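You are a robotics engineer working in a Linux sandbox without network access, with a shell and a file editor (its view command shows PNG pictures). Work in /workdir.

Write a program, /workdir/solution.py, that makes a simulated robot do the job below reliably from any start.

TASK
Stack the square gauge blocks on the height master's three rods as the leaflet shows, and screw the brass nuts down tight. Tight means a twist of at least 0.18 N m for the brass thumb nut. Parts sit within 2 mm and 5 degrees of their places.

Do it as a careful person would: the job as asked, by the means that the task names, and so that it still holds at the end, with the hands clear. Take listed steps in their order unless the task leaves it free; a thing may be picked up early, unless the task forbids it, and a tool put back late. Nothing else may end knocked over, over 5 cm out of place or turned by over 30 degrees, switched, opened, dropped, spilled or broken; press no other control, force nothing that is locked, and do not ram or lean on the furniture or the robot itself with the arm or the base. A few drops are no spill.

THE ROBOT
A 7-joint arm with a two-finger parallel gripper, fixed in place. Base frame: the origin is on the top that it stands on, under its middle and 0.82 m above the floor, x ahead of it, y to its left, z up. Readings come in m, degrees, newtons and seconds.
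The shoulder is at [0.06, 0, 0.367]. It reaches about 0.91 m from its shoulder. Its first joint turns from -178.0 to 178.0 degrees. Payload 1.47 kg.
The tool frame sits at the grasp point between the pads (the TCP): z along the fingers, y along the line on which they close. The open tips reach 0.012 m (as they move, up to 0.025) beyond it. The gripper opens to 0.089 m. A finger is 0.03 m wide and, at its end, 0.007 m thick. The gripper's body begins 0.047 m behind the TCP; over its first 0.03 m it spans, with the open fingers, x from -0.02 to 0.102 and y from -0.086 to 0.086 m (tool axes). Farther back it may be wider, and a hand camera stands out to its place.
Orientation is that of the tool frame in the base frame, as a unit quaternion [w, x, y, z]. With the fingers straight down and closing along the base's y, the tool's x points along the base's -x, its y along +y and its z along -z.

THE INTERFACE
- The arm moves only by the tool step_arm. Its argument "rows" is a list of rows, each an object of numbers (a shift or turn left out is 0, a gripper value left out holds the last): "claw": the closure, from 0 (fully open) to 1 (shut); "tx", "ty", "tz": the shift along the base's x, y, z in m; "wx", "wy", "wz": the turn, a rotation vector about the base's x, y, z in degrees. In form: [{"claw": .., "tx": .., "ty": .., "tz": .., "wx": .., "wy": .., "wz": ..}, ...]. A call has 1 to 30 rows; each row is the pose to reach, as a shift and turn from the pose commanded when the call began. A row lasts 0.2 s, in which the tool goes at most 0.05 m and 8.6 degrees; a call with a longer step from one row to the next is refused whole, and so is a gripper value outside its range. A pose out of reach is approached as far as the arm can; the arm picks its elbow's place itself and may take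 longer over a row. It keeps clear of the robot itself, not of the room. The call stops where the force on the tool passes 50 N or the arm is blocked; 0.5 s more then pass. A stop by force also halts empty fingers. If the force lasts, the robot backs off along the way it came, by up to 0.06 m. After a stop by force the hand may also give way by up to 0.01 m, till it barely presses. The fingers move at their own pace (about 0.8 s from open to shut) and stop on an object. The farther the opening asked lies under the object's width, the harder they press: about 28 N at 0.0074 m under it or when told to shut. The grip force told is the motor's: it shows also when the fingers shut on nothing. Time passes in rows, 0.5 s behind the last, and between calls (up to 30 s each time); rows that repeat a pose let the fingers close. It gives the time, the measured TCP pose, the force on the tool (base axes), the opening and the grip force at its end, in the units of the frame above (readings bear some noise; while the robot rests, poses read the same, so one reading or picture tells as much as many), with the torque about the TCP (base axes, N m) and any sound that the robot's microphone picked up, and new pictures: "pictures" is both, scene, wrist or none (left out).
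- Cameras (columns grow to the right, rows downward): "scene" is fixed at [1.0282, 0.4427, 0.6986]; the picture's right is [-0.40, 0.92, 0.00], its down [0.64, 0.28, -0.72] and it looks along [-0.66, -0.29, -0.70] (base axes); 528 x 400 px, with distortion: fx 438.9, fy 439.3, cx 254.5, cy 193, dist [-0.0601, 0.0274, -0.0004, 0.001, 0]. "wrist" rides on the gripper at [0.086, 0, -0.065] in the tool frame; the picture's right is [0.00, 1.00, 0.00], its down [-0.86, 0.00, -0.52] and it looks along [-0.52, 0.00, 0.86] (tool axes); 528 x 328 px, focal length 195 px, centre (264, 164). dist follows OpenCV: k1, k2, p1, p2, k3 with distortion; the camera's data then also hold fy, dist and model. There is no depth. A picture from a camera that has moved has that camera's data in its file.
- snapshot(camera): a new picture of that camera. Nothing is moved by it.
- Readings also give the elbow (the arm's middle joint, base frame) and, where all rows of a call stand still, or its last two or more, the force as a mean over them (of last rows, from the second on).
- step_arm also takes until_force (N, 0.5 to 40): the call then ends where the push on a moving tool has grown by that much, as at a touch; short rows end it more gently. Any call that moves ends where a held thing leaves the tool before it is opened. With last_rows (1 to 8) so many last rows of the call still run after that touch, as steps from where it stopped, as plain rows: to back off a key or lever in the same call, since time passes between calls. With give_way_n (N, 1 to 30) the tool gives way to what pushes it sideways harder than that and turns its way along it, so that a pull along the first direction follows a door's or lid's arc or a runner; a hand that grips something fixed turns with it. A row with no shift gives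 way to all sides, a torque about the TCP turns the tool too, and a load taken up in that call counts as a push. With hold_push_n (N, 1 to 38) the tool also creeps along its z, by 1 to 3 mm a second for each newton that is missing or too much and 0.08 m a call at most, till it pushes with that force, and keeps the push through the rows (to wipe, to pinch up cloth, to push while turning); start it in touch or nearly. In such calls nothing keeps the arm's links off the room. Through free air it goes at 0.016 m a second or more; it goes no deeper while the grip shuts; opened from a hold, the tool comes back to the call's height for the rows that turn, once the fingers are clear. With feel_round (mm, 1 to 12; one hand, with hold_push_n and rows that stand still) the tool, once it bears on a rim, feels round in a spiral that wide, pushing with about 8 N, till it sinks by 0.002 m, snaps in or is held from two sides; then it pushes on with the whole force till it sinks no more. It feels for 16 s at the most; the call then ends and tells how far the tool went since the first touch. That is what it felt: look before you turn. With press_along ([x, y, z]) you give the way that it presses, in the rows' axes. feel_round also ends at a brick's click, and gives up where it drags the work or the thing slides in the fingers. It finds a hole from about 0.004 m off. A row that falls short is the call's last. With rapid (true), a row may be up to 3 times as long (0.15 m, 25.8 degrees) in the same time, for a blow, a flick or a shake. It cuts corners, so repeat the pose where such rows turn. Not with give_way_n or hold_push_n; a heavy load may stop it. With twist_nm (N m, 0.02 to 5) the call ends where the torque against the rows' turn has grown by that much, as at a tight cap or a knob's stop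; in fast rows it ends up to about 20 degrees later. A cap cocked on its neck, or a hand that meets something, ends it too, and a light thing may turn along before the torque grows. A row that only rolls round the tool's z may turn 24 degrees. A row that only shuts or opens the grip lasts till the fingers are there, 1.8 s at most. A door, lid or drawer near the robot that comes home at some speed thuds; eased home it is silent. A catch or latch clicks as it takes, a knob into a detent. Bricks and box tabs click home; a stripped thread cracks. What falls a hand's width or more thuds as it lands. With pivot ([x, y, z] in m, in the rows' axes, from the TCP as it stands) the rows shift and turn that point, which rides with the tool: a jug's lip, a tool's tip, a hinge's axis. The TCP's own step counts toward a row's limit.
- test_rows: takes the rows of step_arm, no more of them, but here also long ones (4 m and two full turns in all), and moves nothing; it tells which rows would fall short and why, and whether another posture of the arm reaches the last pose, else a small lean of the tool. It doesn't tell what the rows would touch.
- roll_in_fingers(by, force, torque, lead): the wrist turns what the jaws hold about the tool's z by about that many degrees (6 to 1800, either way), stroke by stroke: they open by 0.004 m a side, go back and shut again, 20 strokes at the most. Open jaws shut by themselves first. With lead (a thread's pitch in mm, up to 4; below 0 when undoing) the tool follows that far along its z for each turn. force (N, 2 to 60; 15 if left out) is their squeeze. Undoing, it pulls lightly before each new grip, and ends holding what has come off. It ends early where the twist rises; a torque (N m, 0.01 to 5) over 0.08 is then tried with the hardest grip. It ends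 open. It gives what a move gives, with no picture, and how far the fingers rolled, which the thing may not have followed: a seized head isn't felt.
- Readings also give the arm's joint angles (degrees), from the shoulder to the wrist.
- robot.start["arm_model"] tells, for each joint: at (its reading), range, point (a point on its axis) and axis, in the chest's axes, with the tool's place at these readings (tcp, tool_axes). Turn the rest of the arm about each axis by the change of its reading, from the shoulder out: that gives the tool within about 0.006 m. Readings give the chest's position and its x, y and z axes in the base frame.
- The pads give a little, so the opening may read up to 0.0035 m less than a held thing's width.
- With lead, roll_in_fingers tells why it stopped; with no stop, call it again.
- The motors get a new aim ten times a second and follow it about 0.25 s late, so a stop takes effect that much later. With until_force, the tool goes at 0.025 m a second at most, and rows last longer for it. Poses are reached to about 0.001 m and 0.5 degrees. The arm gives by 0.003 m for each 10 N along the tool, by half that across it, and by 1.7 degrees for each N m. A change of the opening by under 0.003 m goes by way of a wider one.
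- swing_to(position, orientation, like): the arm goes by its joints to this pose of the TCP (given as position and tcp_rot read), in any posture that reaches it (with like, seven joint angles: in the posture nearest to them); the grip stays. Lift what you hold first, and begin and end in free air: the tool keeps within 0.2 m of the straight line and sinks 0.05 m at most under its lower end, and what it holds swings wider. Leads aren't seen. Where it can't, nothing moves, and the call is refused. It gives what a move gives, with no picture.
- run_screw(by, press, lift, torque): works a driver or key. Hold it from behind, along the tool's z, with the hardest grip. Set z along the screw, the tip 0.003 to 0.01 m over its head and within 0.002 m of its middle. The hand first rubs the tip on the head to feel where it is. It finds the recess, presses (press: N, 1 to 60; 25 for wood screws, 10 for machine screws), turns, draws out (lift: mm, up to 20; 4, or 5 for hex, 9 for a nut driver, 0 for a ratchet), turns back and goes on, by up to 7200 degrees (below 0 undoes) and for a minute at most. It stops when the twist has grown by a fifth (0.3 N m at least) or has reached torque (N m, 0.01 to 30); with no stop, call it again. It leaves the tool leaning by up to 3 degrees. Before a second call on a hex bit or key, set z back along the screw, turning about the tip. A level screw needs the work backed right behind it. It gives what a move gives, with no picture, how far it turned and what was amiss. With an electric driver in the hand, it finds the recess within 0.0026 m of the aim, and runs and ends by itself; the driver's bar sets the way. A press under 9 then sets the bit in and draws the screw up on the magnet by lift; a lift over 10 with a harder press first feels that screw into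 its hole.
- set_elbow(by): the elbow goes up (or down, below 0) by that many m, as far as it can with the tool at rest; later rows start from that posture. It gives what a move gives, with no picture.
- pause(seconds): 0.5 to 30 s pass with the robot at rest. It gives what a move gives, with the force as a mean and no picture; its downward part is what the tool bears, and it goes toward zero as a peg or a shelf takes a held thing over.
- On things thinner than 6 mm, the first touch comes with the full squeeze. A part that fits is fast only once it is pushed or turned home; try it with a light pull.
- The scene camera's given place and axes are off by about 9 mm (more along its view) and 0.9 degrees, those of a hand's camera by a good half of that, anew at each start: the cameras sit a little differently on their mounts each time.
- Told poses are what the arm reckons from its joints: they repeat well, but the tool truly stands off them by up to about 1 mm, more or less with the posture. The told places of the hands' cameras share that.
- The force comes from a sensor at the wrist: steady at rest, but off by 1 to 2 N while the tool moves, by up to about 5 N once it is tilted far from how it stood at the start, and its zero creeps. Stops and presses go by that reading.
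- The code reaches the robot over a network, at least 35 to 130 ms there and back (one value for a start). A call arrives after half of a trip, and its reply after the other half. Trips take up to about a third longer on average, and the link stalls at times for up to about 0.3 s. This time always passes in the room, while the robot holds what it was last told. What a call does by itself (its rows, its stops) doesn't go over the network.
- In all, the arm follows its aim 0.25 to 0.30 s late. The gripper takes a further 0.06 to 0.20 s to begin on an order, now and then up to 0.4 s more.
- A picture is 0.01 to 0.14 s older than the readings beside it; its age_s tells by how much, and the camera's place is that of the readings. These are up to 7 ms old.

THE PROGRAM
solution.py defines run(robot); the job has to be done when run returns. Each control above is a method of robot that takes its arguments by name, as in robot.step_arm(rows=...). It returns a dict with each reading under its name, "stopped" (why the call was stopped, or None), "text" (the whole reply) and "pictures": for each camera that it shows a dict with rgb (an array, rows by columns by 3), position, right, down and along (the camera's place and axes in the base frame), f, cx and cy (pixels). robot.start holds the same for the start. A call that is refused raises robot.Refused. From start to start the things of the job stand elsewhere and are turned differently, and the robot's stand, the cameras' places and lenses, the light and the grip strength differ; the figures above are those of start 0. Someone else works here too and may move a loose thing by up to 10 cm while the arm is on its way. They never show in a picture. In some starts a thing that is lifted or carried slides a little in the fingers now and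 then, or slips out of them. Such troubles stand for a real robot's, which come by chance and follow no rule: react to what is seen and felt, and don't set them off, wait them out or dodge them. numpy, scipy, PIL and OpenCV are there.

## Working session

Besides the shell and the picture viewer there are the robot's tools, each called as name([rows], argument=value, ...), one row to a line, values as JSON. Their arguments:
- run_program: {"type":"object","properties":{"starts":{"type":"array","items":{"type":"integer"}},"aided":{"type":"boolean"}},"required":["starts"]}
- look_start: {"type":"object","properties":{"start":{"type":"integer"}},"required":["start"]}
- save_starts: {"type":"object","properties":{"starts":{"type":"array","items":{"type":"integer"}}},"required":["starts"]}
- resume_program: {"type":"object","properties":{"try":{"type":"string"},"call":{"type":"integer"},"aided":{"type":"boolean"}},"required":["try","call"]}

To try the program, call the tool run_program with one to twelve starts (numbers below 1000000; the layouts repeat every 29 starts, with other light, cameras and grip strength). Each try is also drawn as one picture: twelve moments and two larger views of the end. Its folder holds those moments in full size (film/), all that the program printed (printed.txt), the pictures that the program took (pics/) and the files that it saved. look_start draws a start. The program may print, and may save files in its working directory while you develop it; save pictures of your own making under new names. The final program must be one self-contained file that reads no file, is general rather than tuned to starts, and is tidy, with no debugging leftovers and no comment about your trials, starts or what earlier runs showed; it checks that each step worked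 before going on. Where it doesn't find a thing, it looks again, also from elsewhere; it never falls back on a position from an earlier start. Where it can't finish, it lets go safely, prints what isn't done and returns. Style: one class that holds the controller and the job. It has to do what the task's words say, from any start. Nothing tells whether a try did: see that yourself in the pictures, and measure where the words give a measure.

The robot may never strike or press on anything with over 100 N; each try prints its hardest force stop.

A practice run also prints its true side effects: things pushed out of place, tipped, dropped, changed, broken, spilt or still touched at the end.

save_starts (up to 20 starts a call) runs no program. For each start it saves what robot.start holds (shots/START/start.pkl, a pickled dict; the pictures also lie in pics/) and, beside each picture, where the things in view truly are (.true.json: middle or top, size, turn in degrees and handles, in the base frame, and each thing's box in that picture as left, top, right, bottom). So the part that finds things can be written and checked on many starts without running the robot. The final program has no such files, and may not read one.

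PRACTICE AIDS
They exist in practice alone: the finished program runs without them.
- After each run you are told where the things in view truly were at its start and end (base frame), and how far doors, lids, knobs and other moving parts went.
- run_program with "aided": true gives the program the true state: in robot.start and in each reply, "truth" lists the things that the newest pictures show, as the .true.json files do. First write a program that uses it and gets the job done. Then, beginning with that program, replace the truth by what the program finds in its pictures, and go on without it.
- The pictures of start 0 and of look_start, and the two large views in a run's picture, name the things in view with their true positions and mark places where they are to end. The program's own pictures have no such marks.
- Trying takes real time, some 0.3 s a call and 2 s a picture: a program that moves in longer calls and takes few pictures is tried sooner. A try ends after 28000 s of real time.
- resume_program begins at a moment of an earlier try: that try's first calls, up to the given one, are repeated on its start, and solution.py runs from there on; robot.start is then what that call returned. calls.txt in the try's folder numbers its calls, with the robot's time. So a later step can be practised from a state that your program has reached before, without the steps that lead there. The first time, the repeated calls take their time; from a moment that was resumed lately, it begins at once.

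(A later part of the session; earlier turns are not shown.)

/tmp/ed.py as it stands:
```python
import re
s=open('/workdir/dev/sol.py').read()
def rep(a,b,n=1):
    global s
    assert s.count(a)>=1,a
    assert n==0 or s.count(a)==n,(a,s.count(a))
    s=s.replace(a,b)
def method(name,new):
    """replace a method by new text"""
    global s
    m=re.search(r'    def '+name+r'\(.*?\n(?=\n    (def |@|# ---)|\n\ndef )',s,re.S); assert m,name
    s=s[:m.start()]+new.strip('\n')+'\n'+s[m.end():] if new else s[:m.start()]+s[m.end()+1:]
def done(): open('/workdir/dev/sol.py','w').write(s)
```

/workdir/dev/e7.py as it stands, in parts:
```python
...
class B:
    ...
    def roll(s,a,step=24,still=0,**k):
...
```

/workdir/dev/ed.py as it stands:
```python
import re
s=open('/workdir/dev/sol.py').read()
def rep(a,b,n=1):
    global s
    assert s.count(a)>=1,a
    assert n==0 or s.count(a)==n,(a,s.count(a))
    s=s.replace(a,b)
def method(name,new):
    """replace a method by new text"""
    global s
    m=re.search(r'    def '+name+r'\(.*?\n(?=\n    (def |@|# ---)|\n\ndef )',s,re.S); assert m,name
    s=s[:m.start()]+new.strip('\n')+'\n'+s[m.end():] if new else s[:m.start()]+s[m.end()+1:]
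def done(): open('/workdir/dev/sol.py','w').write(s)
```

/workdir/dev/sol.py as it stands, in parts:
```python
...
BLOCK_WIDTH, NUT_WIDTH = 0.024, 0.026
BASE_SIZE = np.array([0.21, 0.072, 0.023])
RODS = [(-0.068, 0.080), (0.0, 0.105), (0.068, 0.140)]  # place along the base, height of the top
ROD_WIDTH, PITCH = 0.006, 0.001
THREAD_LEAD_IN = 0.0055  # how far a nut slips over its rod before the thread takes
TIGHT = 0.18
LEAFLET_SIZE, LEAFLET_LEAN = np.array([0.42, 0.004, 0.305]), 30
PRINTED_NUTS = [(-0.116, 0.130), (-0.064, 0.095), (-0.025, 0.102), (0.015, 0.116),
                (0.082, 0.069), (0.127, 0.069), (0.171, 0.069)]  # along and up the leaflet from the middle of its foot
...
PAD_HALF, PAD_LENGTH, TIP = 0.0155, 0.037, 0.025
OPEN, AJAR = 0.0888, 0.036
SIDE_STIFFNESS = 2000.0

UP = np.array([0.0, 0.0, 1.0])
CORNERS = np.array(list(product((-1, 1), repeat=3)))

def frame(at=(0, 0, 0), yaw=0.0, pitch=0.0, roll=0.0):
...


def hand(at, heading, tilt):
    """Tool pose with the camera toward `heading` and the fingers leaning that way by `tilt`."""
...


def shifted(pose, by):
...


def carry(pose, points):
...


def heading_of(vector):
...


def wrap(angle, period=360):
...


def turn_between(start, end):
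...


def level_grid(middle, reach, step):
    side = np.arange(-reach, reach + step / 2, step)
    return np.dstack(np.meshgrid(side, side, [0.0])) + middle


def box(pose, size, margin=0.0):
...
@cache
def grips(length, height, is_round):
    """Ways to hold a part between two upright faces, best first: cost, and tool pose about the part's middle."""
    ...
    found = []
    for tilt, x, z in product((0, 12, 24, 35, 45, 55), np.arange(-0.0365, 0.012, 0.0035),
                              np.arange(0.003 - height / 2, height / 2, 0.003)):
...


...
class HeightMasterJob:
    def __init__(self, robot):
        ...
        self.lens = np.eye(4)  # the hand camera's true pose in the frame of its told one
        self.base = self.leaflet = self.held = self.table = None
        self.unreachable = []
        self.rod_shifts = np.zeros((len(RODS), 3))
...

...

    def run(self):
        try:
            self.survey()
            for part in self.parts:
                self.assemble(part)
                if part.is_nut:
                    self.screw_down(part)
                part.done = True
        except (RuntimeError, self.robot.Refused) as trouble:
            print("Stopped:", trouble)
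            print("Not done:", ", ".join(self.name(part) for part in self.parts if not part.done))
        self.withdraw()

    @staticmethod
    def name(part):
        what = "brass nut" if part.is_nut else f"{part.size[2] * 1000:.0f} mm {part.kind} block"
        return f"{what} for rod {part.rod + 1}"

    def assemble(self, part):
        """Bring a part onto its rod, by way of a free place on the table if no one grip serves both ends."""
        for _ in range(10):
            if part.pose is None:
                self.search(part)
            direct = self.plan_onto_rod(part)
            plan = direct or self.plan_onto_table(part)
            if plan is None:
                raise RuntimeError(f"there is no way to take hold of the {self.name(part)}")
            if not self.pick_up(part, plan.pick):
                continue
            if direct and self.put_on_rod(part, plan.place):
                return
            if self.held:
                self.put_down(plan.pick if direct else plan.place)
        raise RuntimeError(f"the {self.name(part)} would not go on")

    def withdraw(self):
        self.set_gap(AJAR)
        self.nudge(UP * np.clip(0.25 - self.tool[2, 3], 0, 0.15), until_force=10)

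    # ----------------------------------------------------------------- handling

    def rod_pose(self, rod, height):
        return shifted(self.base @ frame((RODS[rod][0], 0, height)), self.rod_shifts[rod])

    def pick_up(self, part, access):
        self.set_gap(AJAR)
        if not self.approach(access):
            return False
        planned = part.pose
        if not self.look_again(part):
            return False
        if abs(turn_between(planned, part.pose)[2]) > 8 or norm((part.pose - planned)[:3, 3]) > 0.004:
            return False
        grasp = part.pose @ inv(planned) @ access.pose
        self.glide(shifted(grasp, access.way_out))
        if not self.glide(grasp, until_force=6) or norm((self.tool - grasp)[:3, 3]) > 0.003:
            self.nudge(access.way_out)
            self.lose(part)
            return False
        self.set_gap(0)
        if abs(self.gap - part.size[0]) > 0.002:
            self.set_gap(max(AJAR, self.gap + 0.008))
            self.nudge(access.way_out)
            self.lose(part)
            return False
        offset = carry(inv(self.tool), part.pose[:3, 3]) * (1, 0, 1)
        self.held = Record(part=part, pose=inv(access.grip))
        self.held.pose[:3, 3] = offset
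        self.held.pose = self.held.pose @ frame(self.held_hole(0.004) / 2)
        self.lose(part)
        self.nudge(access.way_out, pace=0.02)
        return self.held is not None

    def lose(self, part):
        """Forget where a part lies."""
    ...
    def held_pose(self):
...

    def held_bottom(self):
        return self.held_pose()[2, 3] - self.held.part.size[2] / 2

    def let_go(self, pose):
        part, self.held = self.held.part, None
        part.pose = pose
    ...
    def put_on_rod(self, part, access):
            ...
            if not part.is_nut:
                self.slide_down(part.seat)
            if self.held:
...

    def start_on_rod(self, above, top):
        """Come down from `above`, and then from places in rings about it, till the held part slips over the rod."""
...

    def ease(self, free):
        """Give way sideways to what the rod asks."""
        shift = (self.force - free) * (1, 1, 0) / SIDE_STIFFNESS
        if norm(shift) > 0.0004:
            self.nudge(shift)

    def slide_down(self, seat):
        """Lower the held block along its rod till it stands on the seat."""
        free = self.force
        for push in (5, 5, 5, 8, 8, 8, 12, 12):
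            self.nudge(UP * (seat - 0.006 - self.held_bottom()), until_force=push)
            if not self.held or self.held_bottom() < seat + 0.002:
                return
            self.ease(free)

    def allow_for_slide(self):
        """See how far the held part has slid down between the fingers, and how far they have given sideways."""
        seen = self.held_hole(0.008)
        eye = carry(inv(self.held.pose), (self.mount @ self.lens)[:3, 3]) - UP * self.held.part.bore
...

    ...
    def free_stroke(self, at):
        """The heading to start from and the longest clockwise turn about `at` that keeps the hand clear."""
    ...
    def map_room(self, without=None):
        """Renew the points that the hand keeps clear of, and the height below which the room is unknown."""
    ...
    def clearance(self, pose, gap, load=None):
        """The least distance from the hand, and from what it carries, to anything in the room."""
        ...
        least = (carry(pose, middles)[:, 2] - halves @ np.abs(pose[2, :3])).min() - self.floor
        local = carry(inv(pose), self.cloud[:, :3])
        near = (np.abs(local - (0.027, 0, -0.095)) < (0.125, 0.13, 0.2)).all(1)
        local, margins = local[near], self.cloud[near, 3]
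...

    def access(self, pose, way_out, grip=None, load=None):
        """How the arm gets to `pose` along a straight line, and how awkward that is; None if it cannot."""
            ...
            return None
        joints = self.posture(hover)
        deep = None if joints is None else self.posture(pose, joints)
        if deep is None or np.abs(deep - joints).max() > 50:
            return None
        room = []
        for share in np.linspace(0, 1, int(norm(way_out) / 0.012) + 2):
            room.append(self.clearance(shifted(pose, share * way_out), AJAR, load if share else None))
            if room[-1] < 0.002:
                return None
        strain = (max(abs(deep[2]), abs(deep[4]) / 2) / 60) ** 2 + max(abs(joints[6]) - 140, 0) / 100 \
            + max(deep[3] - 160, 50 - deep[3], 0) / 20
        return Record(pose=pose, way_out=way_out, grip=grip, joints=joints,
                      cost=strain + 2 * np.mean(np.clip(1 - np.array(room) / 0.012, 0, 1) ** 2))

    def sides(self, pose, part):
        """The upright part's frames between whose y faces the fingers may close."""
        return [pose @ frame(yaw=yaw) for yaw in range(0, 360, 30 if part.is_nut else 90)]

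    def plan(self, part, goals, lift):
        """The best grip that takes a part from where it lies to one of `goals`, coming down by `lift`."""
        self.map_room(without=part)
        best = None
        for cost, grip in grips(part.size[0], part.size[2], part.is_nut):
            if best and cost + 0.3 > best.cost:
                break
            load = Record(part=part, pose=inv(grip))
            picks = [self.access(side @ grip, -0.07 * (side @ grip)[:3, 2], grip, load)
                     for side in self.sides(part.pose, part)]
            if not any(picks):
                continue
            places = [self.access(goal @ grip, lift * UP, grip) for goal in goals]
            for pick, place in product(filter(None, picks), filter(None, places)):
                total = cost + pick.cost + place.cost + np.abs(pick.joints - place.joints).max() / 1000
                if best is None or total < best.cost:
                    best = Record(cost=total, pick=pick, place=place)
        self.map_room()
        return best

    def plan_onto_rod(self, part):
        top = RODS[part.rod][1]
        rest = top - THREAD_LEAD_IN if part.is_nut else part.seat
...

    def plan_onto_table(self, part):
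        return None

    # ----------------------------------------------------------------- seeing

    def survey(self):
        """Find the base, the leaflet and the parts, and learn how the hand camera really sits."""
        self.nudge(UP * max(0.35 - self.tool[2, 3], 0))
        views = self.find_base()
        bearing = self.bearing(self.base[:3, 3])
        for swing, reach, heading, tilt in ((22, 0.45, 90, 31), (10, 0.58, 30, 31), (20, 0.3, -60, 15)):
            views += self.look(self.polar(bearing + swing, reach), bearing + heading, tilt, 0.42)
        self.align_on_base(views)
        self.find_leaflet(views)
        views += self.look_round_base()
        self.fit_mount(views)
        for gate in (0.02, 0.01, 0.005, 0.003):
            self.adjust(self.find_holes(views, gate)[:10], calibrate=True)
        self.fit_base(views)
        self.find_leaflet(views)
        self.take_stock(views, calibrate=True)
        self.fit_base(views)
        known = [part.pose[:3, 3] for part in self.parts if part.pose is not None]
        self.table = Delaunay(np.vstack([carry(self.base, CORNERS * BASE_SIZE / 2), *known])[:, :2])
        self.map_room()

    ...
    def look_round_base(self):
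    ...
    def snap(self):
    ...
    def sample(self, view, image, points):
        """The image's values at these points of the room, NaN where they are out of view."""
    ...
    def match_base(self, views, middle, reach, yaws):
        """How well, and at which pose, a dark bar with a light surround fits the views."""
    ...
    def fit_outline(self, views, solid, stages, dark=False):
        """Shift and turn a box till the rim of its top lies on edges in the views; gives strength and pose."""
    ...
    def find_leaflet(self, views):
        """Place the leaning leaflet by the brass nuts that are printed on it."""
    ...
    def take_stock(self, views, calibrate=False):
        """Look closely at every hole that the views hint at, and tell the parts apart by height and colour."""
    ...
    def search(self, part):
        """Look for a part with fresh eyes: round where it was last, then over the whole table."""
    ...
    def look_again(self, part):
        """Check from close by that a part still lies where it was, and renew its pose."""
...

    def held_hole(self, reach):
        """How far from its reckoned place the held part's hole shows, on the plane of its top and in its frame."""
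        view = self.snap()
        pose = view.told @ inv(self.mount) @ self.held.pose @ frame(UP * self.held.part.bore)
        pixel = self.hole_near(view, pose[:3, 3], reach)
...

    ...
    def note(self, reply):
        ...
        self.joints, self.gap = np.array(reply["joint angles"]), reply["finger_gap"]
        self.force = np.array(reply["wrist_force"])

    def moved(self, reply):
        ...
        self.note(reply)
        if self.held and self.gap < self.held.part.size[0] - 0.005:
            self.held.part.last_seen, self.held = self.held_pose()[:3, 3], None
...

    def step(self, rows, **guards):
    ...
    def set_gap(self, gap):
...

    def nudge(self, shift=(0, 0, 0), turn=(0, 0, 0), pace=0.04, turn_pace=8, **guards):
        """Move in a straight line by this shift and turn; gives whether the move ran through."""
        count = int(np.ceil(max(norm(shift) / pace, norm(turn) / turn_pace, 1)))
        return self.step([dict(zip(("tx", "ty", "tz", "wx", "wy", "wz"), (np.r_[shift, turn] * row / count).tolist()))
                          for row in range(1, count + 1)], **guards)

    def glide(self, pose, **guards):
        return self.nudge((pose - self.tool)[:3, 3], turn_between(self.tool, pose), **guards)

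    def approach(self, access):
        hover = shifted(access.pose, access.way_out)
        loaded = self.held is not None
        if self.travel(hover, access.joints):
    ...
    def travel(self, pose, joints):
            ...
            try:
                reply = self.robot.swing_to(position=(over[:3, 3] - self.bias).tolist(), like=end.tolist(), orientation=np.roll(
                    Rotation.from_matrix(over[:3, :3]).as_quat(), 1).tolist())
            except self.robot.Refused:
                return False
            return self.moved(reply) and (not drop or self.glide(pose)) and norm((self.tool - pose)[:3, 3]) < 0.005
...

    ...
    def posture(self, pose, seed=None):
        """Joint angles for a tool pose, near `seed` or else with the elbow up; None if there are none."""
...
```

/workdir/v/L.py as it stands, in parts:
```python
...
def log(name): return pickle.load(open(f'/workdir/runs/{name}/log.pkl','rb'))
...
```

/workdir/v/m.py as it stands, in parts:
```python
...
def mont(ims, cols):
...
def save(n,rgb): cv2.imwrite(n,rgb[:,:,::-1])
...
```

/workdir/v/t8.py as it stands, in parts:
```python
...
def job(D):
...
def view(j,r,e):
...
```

View /workdir/v/a.png

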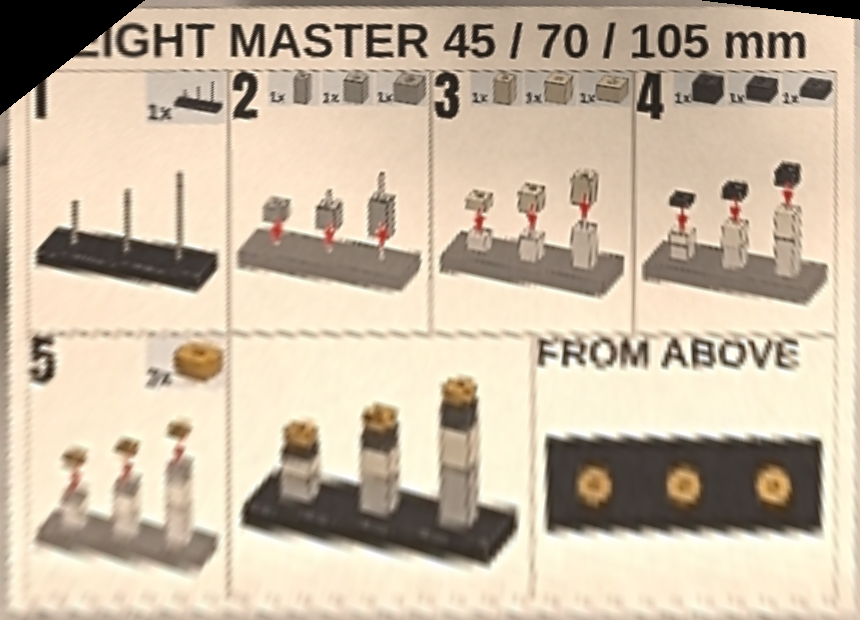

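```bash
cd /workdir; for r in 018_start1 020_start9 021_start9; do echo == $r; sed -n '/^def run/,$p' runs/$r/solution.py | cut -c1-220; cut -c1-330 runs/$r/printed.txt | head -40; done; python - <<'E'
import sys; sys.path.insert(0,'v')
from L import *
D=log('015_start4'); print(D['start']['arm_model']['range'])
L=[e for e in D['log'] if e['call']!='say']; print(L[405]['reply']['text']); print(L[404]['reply']['joint angles'],L[405]['reply']['joint angles'])
E
```

```text
== 018_start1
def run(robot):
    b=B(robot); print(b.yaw())
    b.grip(1); b.roll(20); print(b.yaw())
    for tq in (.04,.06,.08,.1,.12,.14,.16,.18,.2,.22,.24,.26):
        b.grip(.595); b.roll(-(110-b.hd()) if b.hd()<0 else -1); b.grip(1); h=b.hd(); y=b.yaw()
        o=b.roll(45,step=1.5,twist_nm=tq)
        print(tq,round(h-b.hd(),1),y,b.yaw(),o['moment'][2],(o['stopped'] or '')[:18],o.get('heard'))
    b.grip(.595)
112.0
92.0
0.04 16.2 92.0 76.0 -0.01 stopped in row 12: None
0.06 30.0 76.0 47.0 -0.04 stopped in row 22: None
0.08 2.3 47.0 44.0 -0.05 stopped in row 3:  None
0.1 9.9 44.0 34.0 -0.06 stopped in row 8:  None
0.12 6.2 35.0 29.0 -0.06 stopped in row 5:  None
0.14 4.3 29.0 25.0 -0.12 stopped in row 4:  None
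0.16 2.3 25.0 23.0 -0.07 stopped in row 3:  None
0.18 3.5 23.0 19.0 -0.1 stopped in row 3:  None
0.2 3.1 19.0 18.0 -0.15 stopped in row 3:  None
0.22 16.1 18.0 16.0 -0.06 stopped in row 12: None
0.24 33.9 16.0 14.0 -0.1 stopped in row 24: None
0.26 44.3 14.0 11.0 0.2  None
== 020_start9
def run(robot):
    b=B(robot); H=b.hd()
    def regrip():
        b.grip(.595); a=(H-b.hd()+20)%360-20
        if a>1: b.roll(-a)
        b.grip(1)
    regrip()
    for tq in (.06,.08,.1,.12,.14,.16,.18):
        regrip(); h=b.hd(); y=b.yaw()
        o=b.roll(45,step=1.5,twist_nm=tq)
        print(tq,round((h-b.hd())%360,1),y,b.yaw(),o['moment'][2],(o['stopped'] or '')[:18],o.get('heard'))
    def trial(name,a,step,n,**k):
        out=[]; t=b.o['time']
        for i in range(n):
            regrip(); b.roll(a,step=step,**k); out.append((b.yaw(),b.o['moment'][2],'S' if b.o['stopped'] else ''))
        print(name,round(b.o['time']-t),out)
    trial('std',120,4,4,twist_nm=.19); trial('short',8,2,8,twist_nm=.19); trial('slow',15,.5,4,twist_nm=.19); trial('fast',240,8,4,twist_nm=.19); trial('vfast',240,24,4,twist_nm=.19); trial('med',45,1.5,4,twist_nm=.19)
    b.grip(.595)
0.06 0.6 27.0 28.0 -0.08 stopped in row 2:  None
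0.08 0.5 28.0 27.0 -0.03 stopped in row 2:  None
0.1 3.2 27.0 24.0 -0.02 stopped in row 3:  None
0.12 24.7 24.0 11.0 -0.04 stopped in row 18: None
0.14 10.4 11.0 11.0 -0.06 stopped in row 8:  None
0.16 12.0 11.0 10.0 -0.04 stopped in row 9:  None
0.18 44.8 10.0 8.0 0.12  None
std 56 [(6.0, 0.06, ''), (4.0, 0.13, ''), (2.0, 0.08, ''), (1.0, 0.1, '')]
short 43 [(0.0, 0.14, ''), (0.0, 0.13, ''), (0.0, -0.05, 'S'), (0.0, -0.09, 'S'), (-1.0, 0.15, ''), (-1.0, 0.17, ''), (-1.0, -0.03, 'S'), (-2.0, 0.17, '')]
slow 54 [(-3.0, 0.0, ''), (-4.0, 0.12, ''), (-5.0, 0.12, ''), (-6.0, 0.12, '')]
fast 48 [(-6.0, -0.09, 'S'), (-7.0, 0.11, ''), (-9.0, 0.08, ''), (-9.0, -0.07, 'S')]
vfast 20 [(-8.0, -0.09, 'S'), (-8.0, -0.08, 'S'), (-7.0, -0.07, 'S'), (-8.0, 0.11, '')]
med 49 [(-8.0, 0.15, ''), (-9.0, 0.14, ''), (-9.0, -0.08, 'S'), (-9.0, 0.1, '')]
== 021_start9
def run(robot):
    b=B(robot); H=b.hd(); gone=[0]
    def rel():
        T=robot.snapshot(camera='wrist')['truth']; n=min([t for t in T if 'nut' in t['name']],key=lambda t:np.linalg.norm(np.array(t['centre'][:2])-b.p0[:2]))['yaw']
        return int(n),int([t for t in T if 'base' in t['name']][0]['yaw'])
    def regrip():
        b.grip(.595)
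        if gone[0]: b.roll(-gone[0])
        gone[0]=0; b.go([dict(zip(('tx','ty','tz'),(b.p0-b.o['position']).tolist()))]); b.grip(1)
    for step in (2,.5,2,1,4,.25,2,8,1,2):
        regrip(); t=b.o['time']; M=[]
        for i in range(5):
            if gone[0]+30*step>250: regrip()
            b.roll(30*step,step=step); gone[0]+=30*step; M.append(b.o['moment'][2])
        print(step,round(b.o['time']-t),rel(),M,b.o['wrist_force'])
    b.grip(.595)
2 39 (4, 97) [0.09, 0.12, 0.12, 0.13, 0.11] [0.0, 0.1, 0.1]
0.5 33 (1, 97) [0.06, 0.11, 0.12, 0.11, 0.13] [-0.3, -0.4, 0.4]
2 38 (-3, 97) [0.11, 0.1, 0.13, 0.09, 0.07] [0.5, 1.1, 3.9]
1 33 (-5, 97) [0.1, 0.08, 0.14, 0.1, 0.11] [0.1, -0.3, 0.1]
4 45 (-8, 97) [0.09, 0.14, 0.11, 0.11, 0.11] [-0.4, 0.3, 0.0]
0.25 33 (-9, 96) [0.13, 0.13, 0.1, 0.12, 0.09] [-0.3, -0.4, 0.8]
2 39 (-10, 96) [0.12, 0.09, 0.08, 0.14, 0.13] [-0.7, -1.2, 1.7]
8 56 (-12, 96) [0.1, 0.06, 0.12, 0.11, 0.16] [-0.3, -0.1, -0.3]
1 33 (-13, 96) [0.1, 0.11, 0.14, 0.11, 0.17] [-3.0, 1.4, 1.0]
2 39 (-14, 96) [0.11, 0.09, 0.11, 0.13, 0.16] [-0.3, -0.4, 0.4]
[[-175.0, 175.0], [-116.0, 118.0], [-175.0, 175.0], [-3.0, 181.0], [-175.0, 175.0], [-95.0, 178.0], [-175.0, 175.0]]
time: 666.7
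position: [0.2368, 0.0818, 0.0752]
tcp_rot: [-0.103, -0.255, 0.961, -0.025]
wrist_force: [-0.2, 0.8, 1.1]
moment: [-0.1, -0.06, 0.01]
finger_gap: 0.0355
finger_force: 0.1
joint angles: [-6.9, -1.0, 32.5, 172.8, -0.2, 20.2, 176.0]
elbow: [0.1019, 0.023, 0.661]
out of reach, approached as far as the arm can: row 1 (row 1: joint 7 at its end (1 is at the shoulder); short by 0.011 m and 0.0 degrees)
joints allow a turn about the tool's z of: [0.0, -350.0]
chest position: [0.0001, -0.0001, 0.367]
chest axes: [[1.0, 0.0, 0.0], [0.0, 1.0, 0.0], [0.0, 0.0, 1.0]]
[-2.4, -9.5, 32.0, 172.4, 9.9, 28.0, 169.3] [-6.9, -1.0, 32.5, 172.8, -0.2, 20.2, 176.0]
```

```bash
cd /workdir/v; cat > t16.py <<'E'
from t8 import *
from m import *
import time
rng=np.random.default_rng(0)
for name in ['015_start1','015_start2','015_start4','015_start5','015_start10','015_start11','015_start8','015_start9']:
    D=log(name); j,r=job(D); out=[]; ims=[]
    for e in D['log']:
        if e['call']=='snapshot' and 'allow_for_slide' in e['stack']:
            v=view(j,r,e); lift=frame(UP*(BASE_SIZE[2]/2-.001)); B=e['base']
            def chk(B):
                s,p=j.fit_outline([v],box(B@lift,BASE_SIZE),((0.006,2),(0.002,0.6)),dark=True); p=p@inv(lift)
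                return s,max(norm((p@frame((x,0,0))-B@frame((x,0,0)))[:2,3]) for x,_ in RODS)*1000
            s,d=chk(B); bad=[]
            for k in range(6):
                a=rng.uniform(0,6.28); bad.append(chk(shifted(B,rng.uniform(.02,.1)*np.array([np.cos(a),np.sin(a),0]))@frame(yaw=rng.uniform(-10,10))))
            out.append(f"{s:.1f}/{d:.1f}|{max([b[0] for b in bad if b[1]<4],default=0):.1f}"); ims.append(cv2.resize(v.rgb.astype(np.uint8),None,fx=.5,fy=.5,interpolation=cv2.INTER_AREA))
    print(name,' '.join(out))
save('a.png',mont(ims,4))
E
time python t16.py
```

```text
015_start1 7.7/3.3|0.4 7.7/2.6|0.0 7.2/2.7|0.0 8.1/0.4|0.0 7.1/1.6|0.9 5.8/0.5|0.0 6.2/3.4|2.3 7.7/5.5|0.6 5.7/0.0|1.7 7.0/0.6|0.0 8.3/6.5|1.8 4.8/1.6|0.0
015_start2 8.0/0.7|0.0 7.2/7.5|0.0 8.0/0.0|3.1 7.1/2.5|0.0 7.5/8.0|0.0 7.3/0.8|0.0 6.7/1.2|0.0 7.3/3.1|0.0 5.3/1.0|0.0 6.5/1.2|1.1 6.1/5.7|1.2 6.2/0.7|0.4
015_start4 7.0/0.7|0.0 5.3/3.6|0.0 6.0/4.7|0.0 6.6/0.6|0.0 5.9/5.5|0.0 5.5/1.2|0.0 6.1/1.7|1.1 5.3/8.0|0.0 5.5/2.4|1.8 5.6/2.5|0.0 5.7/1.5|1.3
015_start5 8.3/0.5|1.1 6.2/5.5|1.5 6.7/1.4|0.0 6.9/0.0|3.5 6.1/3.5|0.5 7.0/0.5|0.0 6.3/2.1|0.0 6.4/6.5|0.0 5.5/0.2|0.0 7.6/0.0|1.4 6.9/0.7|0.0 4.9/1.0|0.0
015_start10 6.1/1.3|0.0 5.3/8.0|0.0 5.9/0.8|0.0 6.6/1.2|0.0 4.6/1.6|2.9 4.9/1.7|0.0 6.7/0.6|1.7 5.7/0.6|0.0 4.6/3.3|1.3 6.7/5.1|0.0 5.7/3.6|0.0 4.5/8.0|0.0
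015_start11 5.2/1.9|0.0 6.5/1.2|0.6 5.3/1.9|0.0 5.5/1.7|0.7 5.4/4.4|1.2 4.3/3.6|0.0 5.1/3.1|0.0 4.8/6.4|0.4 4.1/2.9|1.4 5.8/1.8|0.0 5.1/1.9|0.0 4.1/8.1|0.0
015_start8 7.2/5.5|0.0 6.9/3.5|0.5 6.7/1.0|0.0 7.9/1.0|0.0 7.3/0.7|0.0 7.1/2.7|0.0 7.1/6.0|0.0 6.8/0.5|0.0 5.4/3.2|0.0 6.2/0.5|1.7 7.2/2.6|0.0 5.8/8.0|0.0
015_start9 7.2/0.8|0.8 6.0/8.0|0.4 6.6/1.5|0.0 7.1/0.9|0.0 6.6/7.5|0.0 4.5/0.5|1.0 6.2/3.6|0.0 6.6/0.9|0.0 5.8/1.3|0.0 6.3/1.5|0.0 6.5/6.0|0.6 4.8/1.1|1.5
real	1m1.060s
user	0m59.925s
sys	0m1.234s
```

View /workdir/v/a.png

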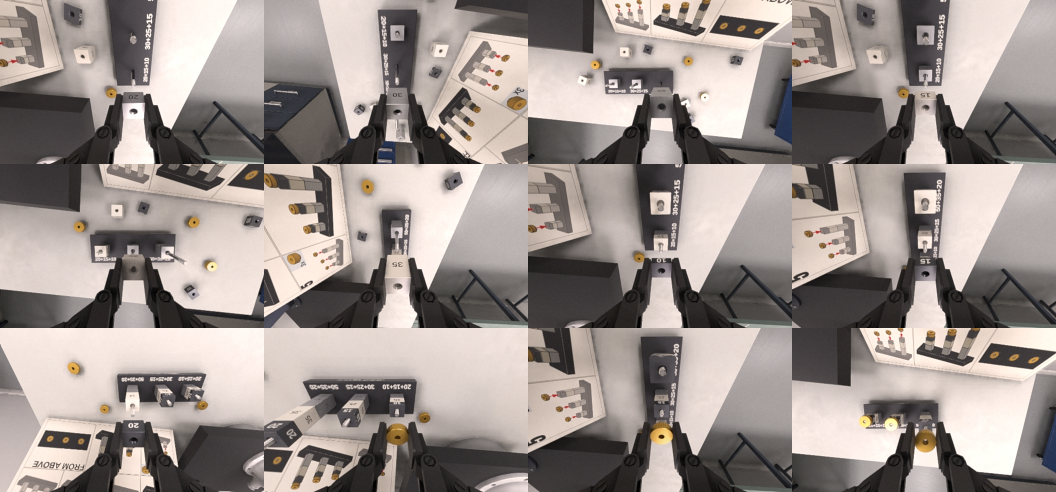

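```bash
cd /workdir/dev; cp sol.py sol_v2.py; cat > /tmp/p1.py <<'E'
from ed import *
import ed
rep('''TIGHT = 0.18
''','''TIGHT = 0.18
FULL_SQUEEZE, TIGHTENING_TIME = 28.0, 120.0  # with this grip force, so many seconds of twisting bring a nut home
''')
rep('''SIDE_STIFFNESS = 2000.0
''','''SIDE_STIFFNESS = 2000.0
TILTS = (0, 12, 24, 35, 45, 55)
RIGHTING_TILTS = (-33, 57)  # a quarter turn apart, and both clear of the table
''')
rep('''def level_grid(''','''def standing(part):
    return part.pose[2, 2] > 0.9


def extent(part, direction):
    """The part's size along a direction given in its own frame."""
    return np.abs(direction) @ part.size


def level_grid(''')
rep('''def grips(length, height, is_round):''','''def grips(length, height, is_round, tilts):''')
rep('''product((0, 12, 24, 35, 45, 55), np.arange(-0.0365''','''product(tilts, np.arange(-0.0365''')
rep('''        self.base = self.leaflet = self.held = self.table = None
''','''        self.base = self.base_contrast = self.leaflet = self.held = self.table = None
''')
method('run','''
    def run(self):
        try:
            self.survey()
            for part in self.parts:
                self.assemble(part)
                if part.is_nut:
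                    self.run_down(part)
                else:
                    part.done = True
            for part in self.parts:
                if part.is_nut:
                    self.tighten(part)
                    part.done = True
        except (RuntimeError, self.robot.Refused) as trouble:
            print("Stopped:", trouble)
            print("Not done:", ", ".join(self.name(part) for part in self.parts if not part.done))
        self.withdraw()
''')
method('assemble','''
    def assemble(self, part):
        """Bring a part onto its rod, by way of a free place on the table if no one grip serves both ends."""
        just_measured = False
        for _ in range(15):
            if part.pose is None:
                self.search(part)
            direct = standing(part) and self.plan_onto_rod(part)
            plan = direct or self.plan_onto_table(part)
            if plan is None:
                raise RuntimeError(f"there is no way to take hold of the {self.name(part)}")
            if not self.pick_up(part, plan.pick):
                continue
            if not direct:
                self.put_down(plan.place, plan.pick)
            elif self.put_on_rod(part, plan.place, just_measured):
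                return
            elif self.held:
                self.put_down(plan.pick)
                self.refind_base()
                just_measured = True
        raise RuntimeError(f"the {self.name(part)} would not go on")
''')
method('withdraw','''
    def withdraw(self):
        """Set down whatever is still held, and take the hand clear."""
        if self.held:
            self.nudge(-UP * (self.held_bottom() + 0.004), until_force=4)
            self.held = None
        self.set_gap(max(AJAR, self.gap + 0.01))
        self.nudge(UP * np.clip(0.25 - self.tool[2, 3], 0, 0.15), until_force=10)
''')
method('pick_up','''
    def pick_up(self, part, access):
        """Grip a part and lift it; gives whether it is in the hand."""
        self.set_gap(access.gap)
        if not self.approach(access):
            return False
        planned, upright = part.pose, standing(part)
        if upright and not self.look_again(part):
            return False
        if abs(turn_between(planned, part.pose)[2]) > 8 or norm((part.pose - planned)[:3, 3]) > 0.004:
            return False
        grasp = part.pose @ inv(planned) @ access.pose
        self.glide(shifted(grasp, access.way_out))
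        hover, width = self.tool, extent(part, access.grip[:3, 1])
        if self.glide(grasp, until_force=6):
            self.set_gap(0)
        elif not self.stopped:
            self.unreachable.append(hover)
        if self.claw == 1 and abs(self.gap - width) < 0.002:
            self.held = Record(part=part, width=width, pose=inv(access.grip))
            self.held.pose[:3, 3] = carry(inv(self.tool), part.pose[:3, 3]) * (1, 0, 1)
            if upright:
                self.held.pose = self.held.pose @ frame(self.held_hole(self.snap(), 0.004) / 2)
        else:
            self.set_gap(max(access.gap, self.gap + 0.008))
        self.lose(part)
        self.nudge((hover - self.tool)[:3, 3], pace=0.02)
        return self.held is not None
''')
method('held_bottom','''
    def held_bottom(self):
        pose = self.held_pose()
        return pose[2, 3] - extent(self.held.part, pose[2, :3]) / 2
''')
method('let_go','''
    def let_go(self, access):
        """Open the fingers on a part that has come to the end of `access`."""
        part = self.held.part
        part.pose = access.pose @ inv(access.grip)
        part.pose[:2, 3] = self.held_pose()[:2, 3]
        self.held = None
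        self.set_gap(access.gap)
        self.map_room()
''')
method('put_down','''
    def put_down(self, *accesses):
        """Set the held part down on the table, at the first of these places that the arm gets to."""
        for access in accesses:
            if self.held and self.approach(access):
                hover = self.tool
                self.glide(shifted(access.pose, 0.008 * UP), until_force=4)
                if self.held and not self.stopped:
                    self.nudge(-0.014 * UP, pace=0.003, until_force=3)
                if self.held and self.held_bottom() < 0.012:
                    self.let_go(access)
                self.glide(hover)
        if self.held:
            raise RuntimeError(f"there is nowhere to set the {self.name(self.held.part)} down")
''')
method('put_on_rod','''
    def put_on_rod(self, part, access, just_measured):
        """Bring the held part over its rod and down as far as it goes; gives whether it sits there."""
        if not self.approach(access):
            return False
        view = self.snap()
        if not (just_measured or self.base_shows(view)):
            return False
        self.allow_for_slide(view)
        hover, top, seated = self.tool, RODS[part.rod][1], access.pose @ inv(access.grip)
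        rest = seated[2, 3] - part.size[2] / 2
        above = shifted(seated, UP * (top + 0.006 - rest)) @ inv(self.held.pose)
        started = self.start_on_rod(above, top)
        if started and not part.is_nut:
            self.slide_down(rest)
        if self.held and started and self.held_bottom() > rest - 0.004:
            miss = (self.held_pose() - seated)[:3, 3] * (1, 1, 0)
            self.rod_shifts += np.outer(np.where(np.arange(len(RODS)) == part.rod, 0.6, 0.3), miss)
            part.on_rod = self.held_bottom() < rest + 0.003
            self.let_go(access)
        if not (self.held or part.on_rod):
            part.on_rod = self.square_up(part, access)
        self.nudge(UP * (hover[2, 3] - self.tool[2, 3]), **({"until_force": 10} if self.held else {}))
        if self.held and self.stopped:
            raise RuntimeError(f"the {self.name(part)} is stuck on its way")
        return part.on_rod

    def square_up(self, part, access):
        """Feel for a part that went down its rod unguided, and so turn it square; gives whether it is there."""
        part.pose = access.pose @ inv(access.grip)
        self.set_gap(AJAR + 0.004)
        if self.glide(access.pose, until_force=6):
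            self.set_gap(0)
        found = abs(self.gap - part.size[0]) < 0.002
        self.set_gap(AJAR + 0.004)
        if not found:
            self.lose(part)
        self.map_room()
        return found
''')
method('ease','''
    def ease(self, free):
        """Give way sideways to what the rod asks; gives the shift."""
        shift = (self.force - free) * (1, 1, 0) / SIDE_STIFFNESS
        if norm(shift) < 0.0004:
            return np.zeros(3)
        self.nudge(shift)
        return shift
''')
method('slide_down','''
    def slide_down(self, seat):
        """Lower the held block along its rod till it stands on the seat."""
        free = self.force
        for push in (5, 5, 5, 8, 8, 8, 12, 12):
            if self.held:
                self.nudge(UP * (seat - 0.006 - self.held_bottom()), until_force=push)
            if not self.held or self.held_bottom() < seat + 0.002:
                return
            self.ease(free)
''')
rep('''    def allow_for_slide(self):''','''    def allow_for_slide(self, view):''')
rep('''seen = self.held_hole(0.008)''','''seen = self.held_hole(view, 0.008)''')
rep('''    def held_hole(self, reach):''','''    def held_hole(self, view, reach):''')
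rep('''and in its frame."""
        view = self.snap()
''','''and in its frame."""
''')
method('screw_down','''
    def run_down(self, nut):
        """Screw the nut down in quick strokes of the wrist till it meets its stack."""
        start, stroke = self.get_at(nut)
        needed = 360 * (RODS[nut.rod][1] - THREAD_LEAD_IN - nut.seat) / PITCH
        turned = 0.0
        while not (self.stopped and turned > needed - 540):
            if turned > needed + 1080:
                raise RuntimeError(f"the {self.name(nut)} does not come down on its stack")
            self.grip_nut(start)
            self.nudge(-UP * PITCH * stroke / 360, -stroke * UP, turn_pace=24, twist_nm=0.08)
            turned += max(self.turned_from(start), 10)
        nut.pose[2, 3] = nut.seat + nut.size[2] / 2
        self.leave_nut()

    def tighten(self, nut):
        """Twist the nut home.

        The pads slide on the nut at about the twist that is asked, and it then follows only slowly. So it is
        twisted for a time that depends on the grip force, and tried with the torque limit before the last stroke.
        """
        start, stroke = self.get_at(nut)
        spent, felt_tight = 0.0, False
        for _ in range(40):
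            free = self.grip_nut(start)
            due = spent >= TIGHTENING_TIME * np.clip(FULL_SQUEEZE / self.squeeze, 1, 1.5) ** 3.2
            for _ in range(max(stroke // 60, 1)):
                start = shifted(start, self.ease(free))
                trial = due and not felt_tight
                self.nudge(turn=-min(stroke, 60) * UP, turn_pace=2, twist_nm=TIGHT + 0.02 if trial else 0.45)
                felt_tight |= trial and bool(self.stopped)
                spent += min(stroke, 60) / 10
            if felt_tight and not trial or spent > 500:
                break
        self.leave_nut()
        if not felt_tight:
            print(f"The fingers slid on the {self.name(nut)} before it was felt to be tight.")

    def get_at(self, nut):
        """Bring the open fingers round a nut on its rod; gives the pose that a stroke starts from and its length."""
        at = np.r_[nut.pose[:2, 3], nut.seat + 0.004 + TIP]
        self.map_room(without=nut)
        first, stroke = self.free_stroke(at)
        start = hand(at, first, 0)
        self.set_gap(AJAR)
        access = self.access(start, 0.04 * UP)
        if not (access and self.approach(access) and self.glide(start, until_force=6)):
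            raise RuntimeError(f"the hand cannot get at the {self.name(nut)}")
        return start, stroke

    def leave_nut(self):
        self.set_gap(AJAR)
        self.nudge(0.05 * UP)
        self.map_room()
''')
method('twist','''
    def turned_from(self, start):
        """How far the hand has turned clockwise from a pose."""
        return 150 - wrap(heading_of(self.tool[:3, 0]) - heading_of(start[:3, 0]) + 150)

    def grip_nut(self, start):
        """Let go of the nut, turn back to the pose `start` and grip it anew; gives the force with the fingers free."""
        self.set_gap(AJAR)
        self.nudge(turn=self.turned_from(start) * UP, turn_pace=24)
        self.glide(start)
        free = self.force
        self.set_gap(0)
        if abs(self.gap - NUT_WIDTH) > 0.002:
            raise RuntimeError("the nut is not between the fingers")
        return free
''')
rep('''    def access(self, pose, way_out, grip=None, load=None):''','''    def access(self, pose, way_out, grip=None, gap=AJAR, load=None):''')
rep('''        joints = self.posture(hover)
        deep = None if joints is None else self.posture(pose, joints)
        if deep is None or np.abs(deep - joints).max() > 50:
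            return None
        room = []
        for share in np.linspace(0, 1, int(norm(way_out) / 0.012) + 2):
            room.append(self.clearance(shifted(pose, share * way_out), AJAR, load if share else None))
            if room[-1] < 0.002:
                return None
''','''        room = []
        for share in np.linspace(0, 1, int(norm(way_out) / 0.012) + 2):
            room.append(self.clearance(shifted(pose, share * way_out), gap, load if share else None))
            if room[-1] < 0.002:
                return None
        joints = self.posture(hover)
        deep = None if joints is None else self.posture(pose, joints)
        if deep is None or np.abs(deep - joints).max() > 50 or max(abs(joints[6]), abs(deep[6])) > 158:
            return None
''')
rep('''max(abs(joints[6]) - 140, 0) / 100''','''max(abs(joints[6]) - 135, 0) / 50''')
rep('''grip=grip, joints=joints,''','''grip=grip, gap=gap, joints=joints,''')
rep('''        local = carry(inv(pose), self.cloud[:, :3])
''','''        if least < 0:
            return least
        local = carry(inv(pose), self.cloud[:, :3])
''')
method('sides','''
    def sides(self, pose, part):
        """The poses in which a part, turned about its hole, is as good as in this one."""
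        return [pose @ frame(yaw=yaw) for yaw in range(0, 360, 30 if part.is_nut else 90)]

    def holds(self, part):
        """Ways to hold a part as it rests, best first: cost, and tool pose in the part's frame."""
        if standing(part):
            return grips(part.size[0], part.size[2], part.is_nut, TILTS)
        found = []
        for yaw in range(0, 360, 90):
            level = inv(part.pose) @ frame(part.pose[:3, 3], heading_of(part.pose[:3, 2]) + yaw)
            length, height = (round(extent(part, level[:3, axis]), 4) for axis in (0, 2))
            found += [(cost, level @ grip) for cost, grip in grips(length, height, False, TILTS[:4] + RIGHTING_TILTS)]
        return sorted(found, key=lambda entry: entry[0])
''')
method('plan','''
    def plan(self, part, goals, lift):
        """The best grip that takes a part from where it rests to one of `goals`, coming down by `lift`."""
        self.map_room(without=part)
        best = None
        for cost, grip in self.holds(part):
            if best and cost + 0.3 > best.cost:
                break
            load, gap = Record(part=part, pose=inv(grip)), max(AJAR, extent(part, grip[:3, 1]) + 0.01)
            ends = [goal @ grip for goal in goals if (goal @ grip)[2, 2] < -0.5 and abs((goal @ grip)[2, 1]) < 0.1]
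            picks = [self.access(side @ grip, -0.07 * (side @ grip)[:3, 2], grip, gap, load)
                     for side in (self.sides(part.pose, part) if standing(part) else [part.pose]) if ends]
            if not any(picks):
                continue
            places = [self.access(end, lift * UP, grip, gap) for end in ends]
            for pick, place in product(filter(None, picks), filter(None, places)):
                total = cost + pick.cost + place.cost + np.abs(pick.joints - place.joints).max() / 1000
                if best is None or total < best.cost:
                    best = Record(cost=total, pick=pick, place=place)
        self.map_room()
        return best
''')
method('plan_onto_table','''
    def plan_onto_table(self, part):
        """A move that stands a part up on a free place, or else one that lays it where it can be righted from."""
        self.map_room(without=part)
        places = [frame(spot, yaw) for spot in self.free_spots() for yaw in range(0, 360, 45)]
        lying = [place @ frame(UP * part.size[0] / 2, pitch=-90) for place in places
                 if self.access(place @ hand((-0.01, 0, 0.03), 0, RIGHTING_TILTS[1]), 0.05 * UP)]
        plan = self.plan(part, [shifted(place, UP * part.size[2] / 2) for place in places], 0.05)
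        if plan or standing(part):
            return plan
        return self.plan(part, [side for pose in lying for side in self.sides(pose, part)], 0.05)

    def free_spots(self):
        """The places with the most room round them, on the part of the table that is known."""
        spots = level_grid(self.base[:3, 3], 0.3, 0.01).reshape(-1, 3)
        spots = spots[self.table.find_simplex(spots[:, :2]) >= 0]
        room, chosen = cKDTree(self.cloud[:, :2]).query(spots[:, :2])[0], []
        while len(chosen) < 5 and room.max() > 0.032:
            chosen.append(spots[room.argmax()])
            room[norm(spots - chosen[-1], axis=1) < 0.06] = 0
        return chosen
''')
rep('''        self.fit_base(views)
        self.find_leaflet(views)
        self.take_stock(views, calibrate=True)
        self.fit_base(views)
''','''        self.fit_base(views)
        self.orient_base(views)
        self.find_leaflet(views)
        self.take_stock(views, calibrate=True)
        self.fit_base(views)
        self.orient_base(views)
''')
method('fit_base','''
    def base_outline(self, views, pose, stages):
        """Fit the base to its outline from this pose on; gives the outline's contrast and the new pose."""
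        lift = frame(UP * (BASE_SIZE[2] / 2 - 0.001))
        contrast, pose = self.fit_outline(views, box(pose @ lift, BASE_SIZE), stages, dark=True)
        return contrast, pose @ inv(lift)

    def fit_base(self, views):
        rough = self.match_base(views, self.base[:3, 3], 0.02, heading_of(self.base[:3, 0]) + np.arange(-4, 5))[1]
        stages = ((0.008, 3), (0.003, 1.2), (0.0012, 0.5), (0.0004, 0.16))
        self.base_contrast, self.base = self.base_outline(views, rough, stages)
        self.map_room()

    def orient_base(self, views):
        """Point the base's x axis toward the tall rod: the lettering then runs along its -y side."""
        strip = np.array(list(product(np.arange(-0.09, 0.09, 0.001), np.arange(0.016, 0.031, 0.001), BASE_SIZE[2:])))
        right, left = (np.nanmedian([np.nanstd(self.sample(view, view.grey, carry(self.base, strip * (1, side, 1))))
                                     for view in views]) for side in (-1, 1))
        if left > right:
            self.base = self.base @ frame(yaw=180)
        self.map_room()

    def base_shows(self, view):
        """Whether the view shows the base where it is thought to be."""
        return self.base_outline([view], self.base, ((0.002, 0.8),))[0] > 0.45 * self.base_contrast

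    def refind_base(self):
        """Measure anew where the base stands, with all that is on it."""
        before, views = self.base, self.look_round_base()
        yaws = heading_of(before[:3, 0]) + np.arange(-45, 46, 3)
        score, self.base = self.match_base(views, before[:3, 3], 0.12, yaws) if views else (0, before)
        if score < 0.3:
            raise RuntimeError("the height master's base is no longer to be seen")
        self.fit_base(views)
        self.rod_shifts[:] = 0
        for part in self.parts:
            if part.on_rod:
                part.pose = self.base @ inv(before) @ part.pose
        self.map_room()
''')
rep('''        self.force = np.array(reply["wrist_force"])
''','''        self.force, self.squeeze = np.array(reply["wrist_force"]), reply["finger_force"]
''')
rep('''self.gap < self.held.part.size[0] - 0.005:''','''self.gap < self.held.width - 0.003:''')
method('nudge','''
    def nudge(self, shift=(0, 0, 0), turn=(0, 0, 0), pace=0.04, turn_pace=8, **guards):
        """Move in a straight line by this shift and turn; gives whether the move ran through."""
        count = int(np.ceil(max(norm(shift) / pace, norm(turn) / turn_pace, 1)))
        return self.step([dict(zip(("tx", "ty", "tz", "wx", "wy", "wz"), (np.r_[shift, turn] * row / count).tolist()))
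                          for row in range(1, count + 1)], **guards)
''')
method('glide','''
    def glide(self, pose, **guards):
        """Move in a straight line to a pose; gives whether the tool got there."""
        through = self.nudge((pose - self.tool)[:3, 3], turn_between(self.tool, pose), **guards)
        return through and norm((pose - self.tool)[:3, 3]) < 0.004
''')
rep('''            try:
                reply = self.robot.swing_to(position=(over[:3, 3] - self.bias).tolist(), like=end.tolist(), orientation=np.roll(
                    Rotation.from_matrix(over[:3, :3]).as_quat(), 1).tolist())
''','''            try:
                reply = self.robot.swing_to(position=(over[:3, 3] - self.bias).tolist(), like=end.tolist(),
                                            orientation=np.roll(Rotation.from_matrix(over[:3, :3]).as_quat(), 1).tolist())
''')
done()
E
python /tmp/p1.py 2>&1 || PYTHONPATH=. python /tmp/p1.py; cd ../v; python t7.py 0 1 2 3 4 5 6 7 8 9 10 11 12 13 | cut -c1-170 & python t7.py 14 15 16 17 18 19 20 22 23 25 26 27 28 | cut -c1-170; wait
```

```text
14 - NONE!! 12/0.8 24/0.9  0/0.6  0/0.4  0/3.4  0/0.8  0/0.6  0/0.5  0/0.7 nan/0.7 nan/0.7  14s 6s
15 L NONE!!  0/0.8 24/1.0  0/0.7  0/0.4  0/0.5 NONE!!  0/0.6  0/0.5  0/0.8  0/0.7  0/1.2  17s 5s
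16 L  0/0.5 12/0.8 24/1.0  0/0.6  0/0.8  0/0.5  0/1.1  0/0.6  0/0.5  0/0.7  0/0.7  0/0.8  8s 3s
17 L  0/0.7  0/0.8 24/1.0  0/0.9 NONE!! NONE!!  0/2.0  0/0.6  0/0.5  0/1.0  0/0.7  0/0.9  27s 10s
18 L  0/0.5 12/0.8 24/1.0  0/0.6  0/0.7  0/0.5  0/0.9  0/0.6  0/0.5 nan/0.7 NONE!!  0/0.7  10s 4s
19 L  0/0.5 12/0.8 24/1.1  0/0.9  0/0.5  0/0.5  0/0.9  0/0.6  0/0.5  0/1.4  0/0.7  0/0.7  17s 10s
20 L  0/0.5  0/0.4 24/1.4  0/0.6  0/0.5 NONE!!  0/1.0  0/0.6  0/0.6  0/0.7  0/0.7  0/0.7  23s 13s
22 L  0/0.6 12/0.8 24/1.0  0/0.7  0/0.4  0/0.7  0/0.8 12/0.9  0/0.5  0/0.7  0/0.7  0/0.7  13s 7s
23 -  0/0.5 12/0.8 24/0.9 12/0.9  0/1.0  0/0.5  0/0.8 12/0.9  0/0.5 12/0.9  0/0.7  0/0.7  10s 4s
25 - NONE!!  0/0.8 24/1.0  0/0.7 NONE!!  0/0.6  0/1.0  0/0.7  0/0.5 NONE!! nan/0.8  0/0.7  30s 11s
26 - NONE!!  0/0.7 24/1.6  0/0.6  0/0.4  0/0.5  0/1.0 nan/0.7  0/0.5  0/2.2  0/0.7  0/0.7  18s 9s
27 L  0/0.5 12/1.1 24/1.0 35/2.5 NONE!!  0/0.5  0/0.8  0/0.7  0/0.5  0/0.7  0/0.7 12/0.9  15s 5s
28 -  0/0.5 12/0.8 24/1.0 nan/0.6  0/0.4  0/0.5  0/0.8 12/1.3  0/0.5  0/0.7  0/0.7  0/1.3  13s 5s
 0 -  0/0.6  0/0.8 24/1.0  0/0.6 12/2.5 NONE!!  0/1.7 12/1.0  0/0.5  0/0.7  0/0.7 nan/0.7  37s 22s
 1 - nan/0.6  0/0.4 24/0.9  0/0.6  0/0.5  0/0.5  0/0.8  0/0.6  0/0.5  0/0.7 nan/0.7 24/1.3  8s 4s
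 2 L  0/0.8 12/0.8 24/1.0  0/0.6  0/0.5  0/0.5  0/0.8  0/0.7  0/0.5  0/2.2 nan/0.7 NONE!!  22s 8s
 3 L  0/0.5  0/0.8 24/0.9  0/0.6  0/0.4  0/0.5  0/1.1  0/0.6 12/0.7 NONE!! 24/1.4  0/0.7  17s 6s
 4 L  0/0.5 12/0.8 24/0.9  0/0.6  0/0.4  0/0.5  0/0.8  0/0.6  0/0.5 NONE!!  0/0.7  0/0.7  14s 6s
 5 - NONE!! nan/0.8 24/0.9  0/0.6  0/0.6  0/0.7  0/0.9  0/0.6  0/0.5 NONE!!  0/0.7  0/0.7  13s 3s
 6 - nan/0.5 12/0.8 24/1.2  0/0.6  0/1.2  0/0.5  0/0.9  0/0.6  0/0.5  0/0.8 12/0.9  0/0.7  17s 9s
 7 L  0/0.8 12/0.8 24/1.2  0/0.6  0/0.8  0/0.5  0/3.6  0/0.6  0/0.5 nan/0.7  0/1.1  0/0.7  18s 9s
 8 L  0/0.5 12/0.8 24/0.9  0/0.6  0/0.4 12/0.6  0/0.8 12/0.9 12/0.7  0/0.7  0/0.7 NONE!!  11s 3s
 9 L  0/0.5  0/0.7 24/1.1  0/0.8  0/3.8  0/0.5 12/2.0  0/0.7  0/0.5 NONE!!  0/0.7  0/0.7  20s 8s
10 L  0/0.5 12/0.8 24/1.0  0/0.6  0/0.4  0/0.5  0/0.8  0/0.6  0/0.5  0/0.7  0/0.7  0/0.7  7s 3s
11 L  0/0.6 12/0.8 24/0.9  0/0.6  0/0.4  0/0.9 NONE!!  0/0.6  0/0.6  0/0.9  0/0.7  0/0.7  11s 4s
12 L  0/0.5  0/0.8 24/1.1  0/0.6  0/2.1  0/0.5  0/0.9  0/0.6  0/0.5  0/1.1 12/0.9  0/0.7  19s 8s
13 L  0/0.7  0/0.4 24/1.1  0/0.6  0/0.5  0/0.6  0/0.9  0/0.6  0/0.7 nan/0.7  0/0.7 12/0.9  12s 9s
```

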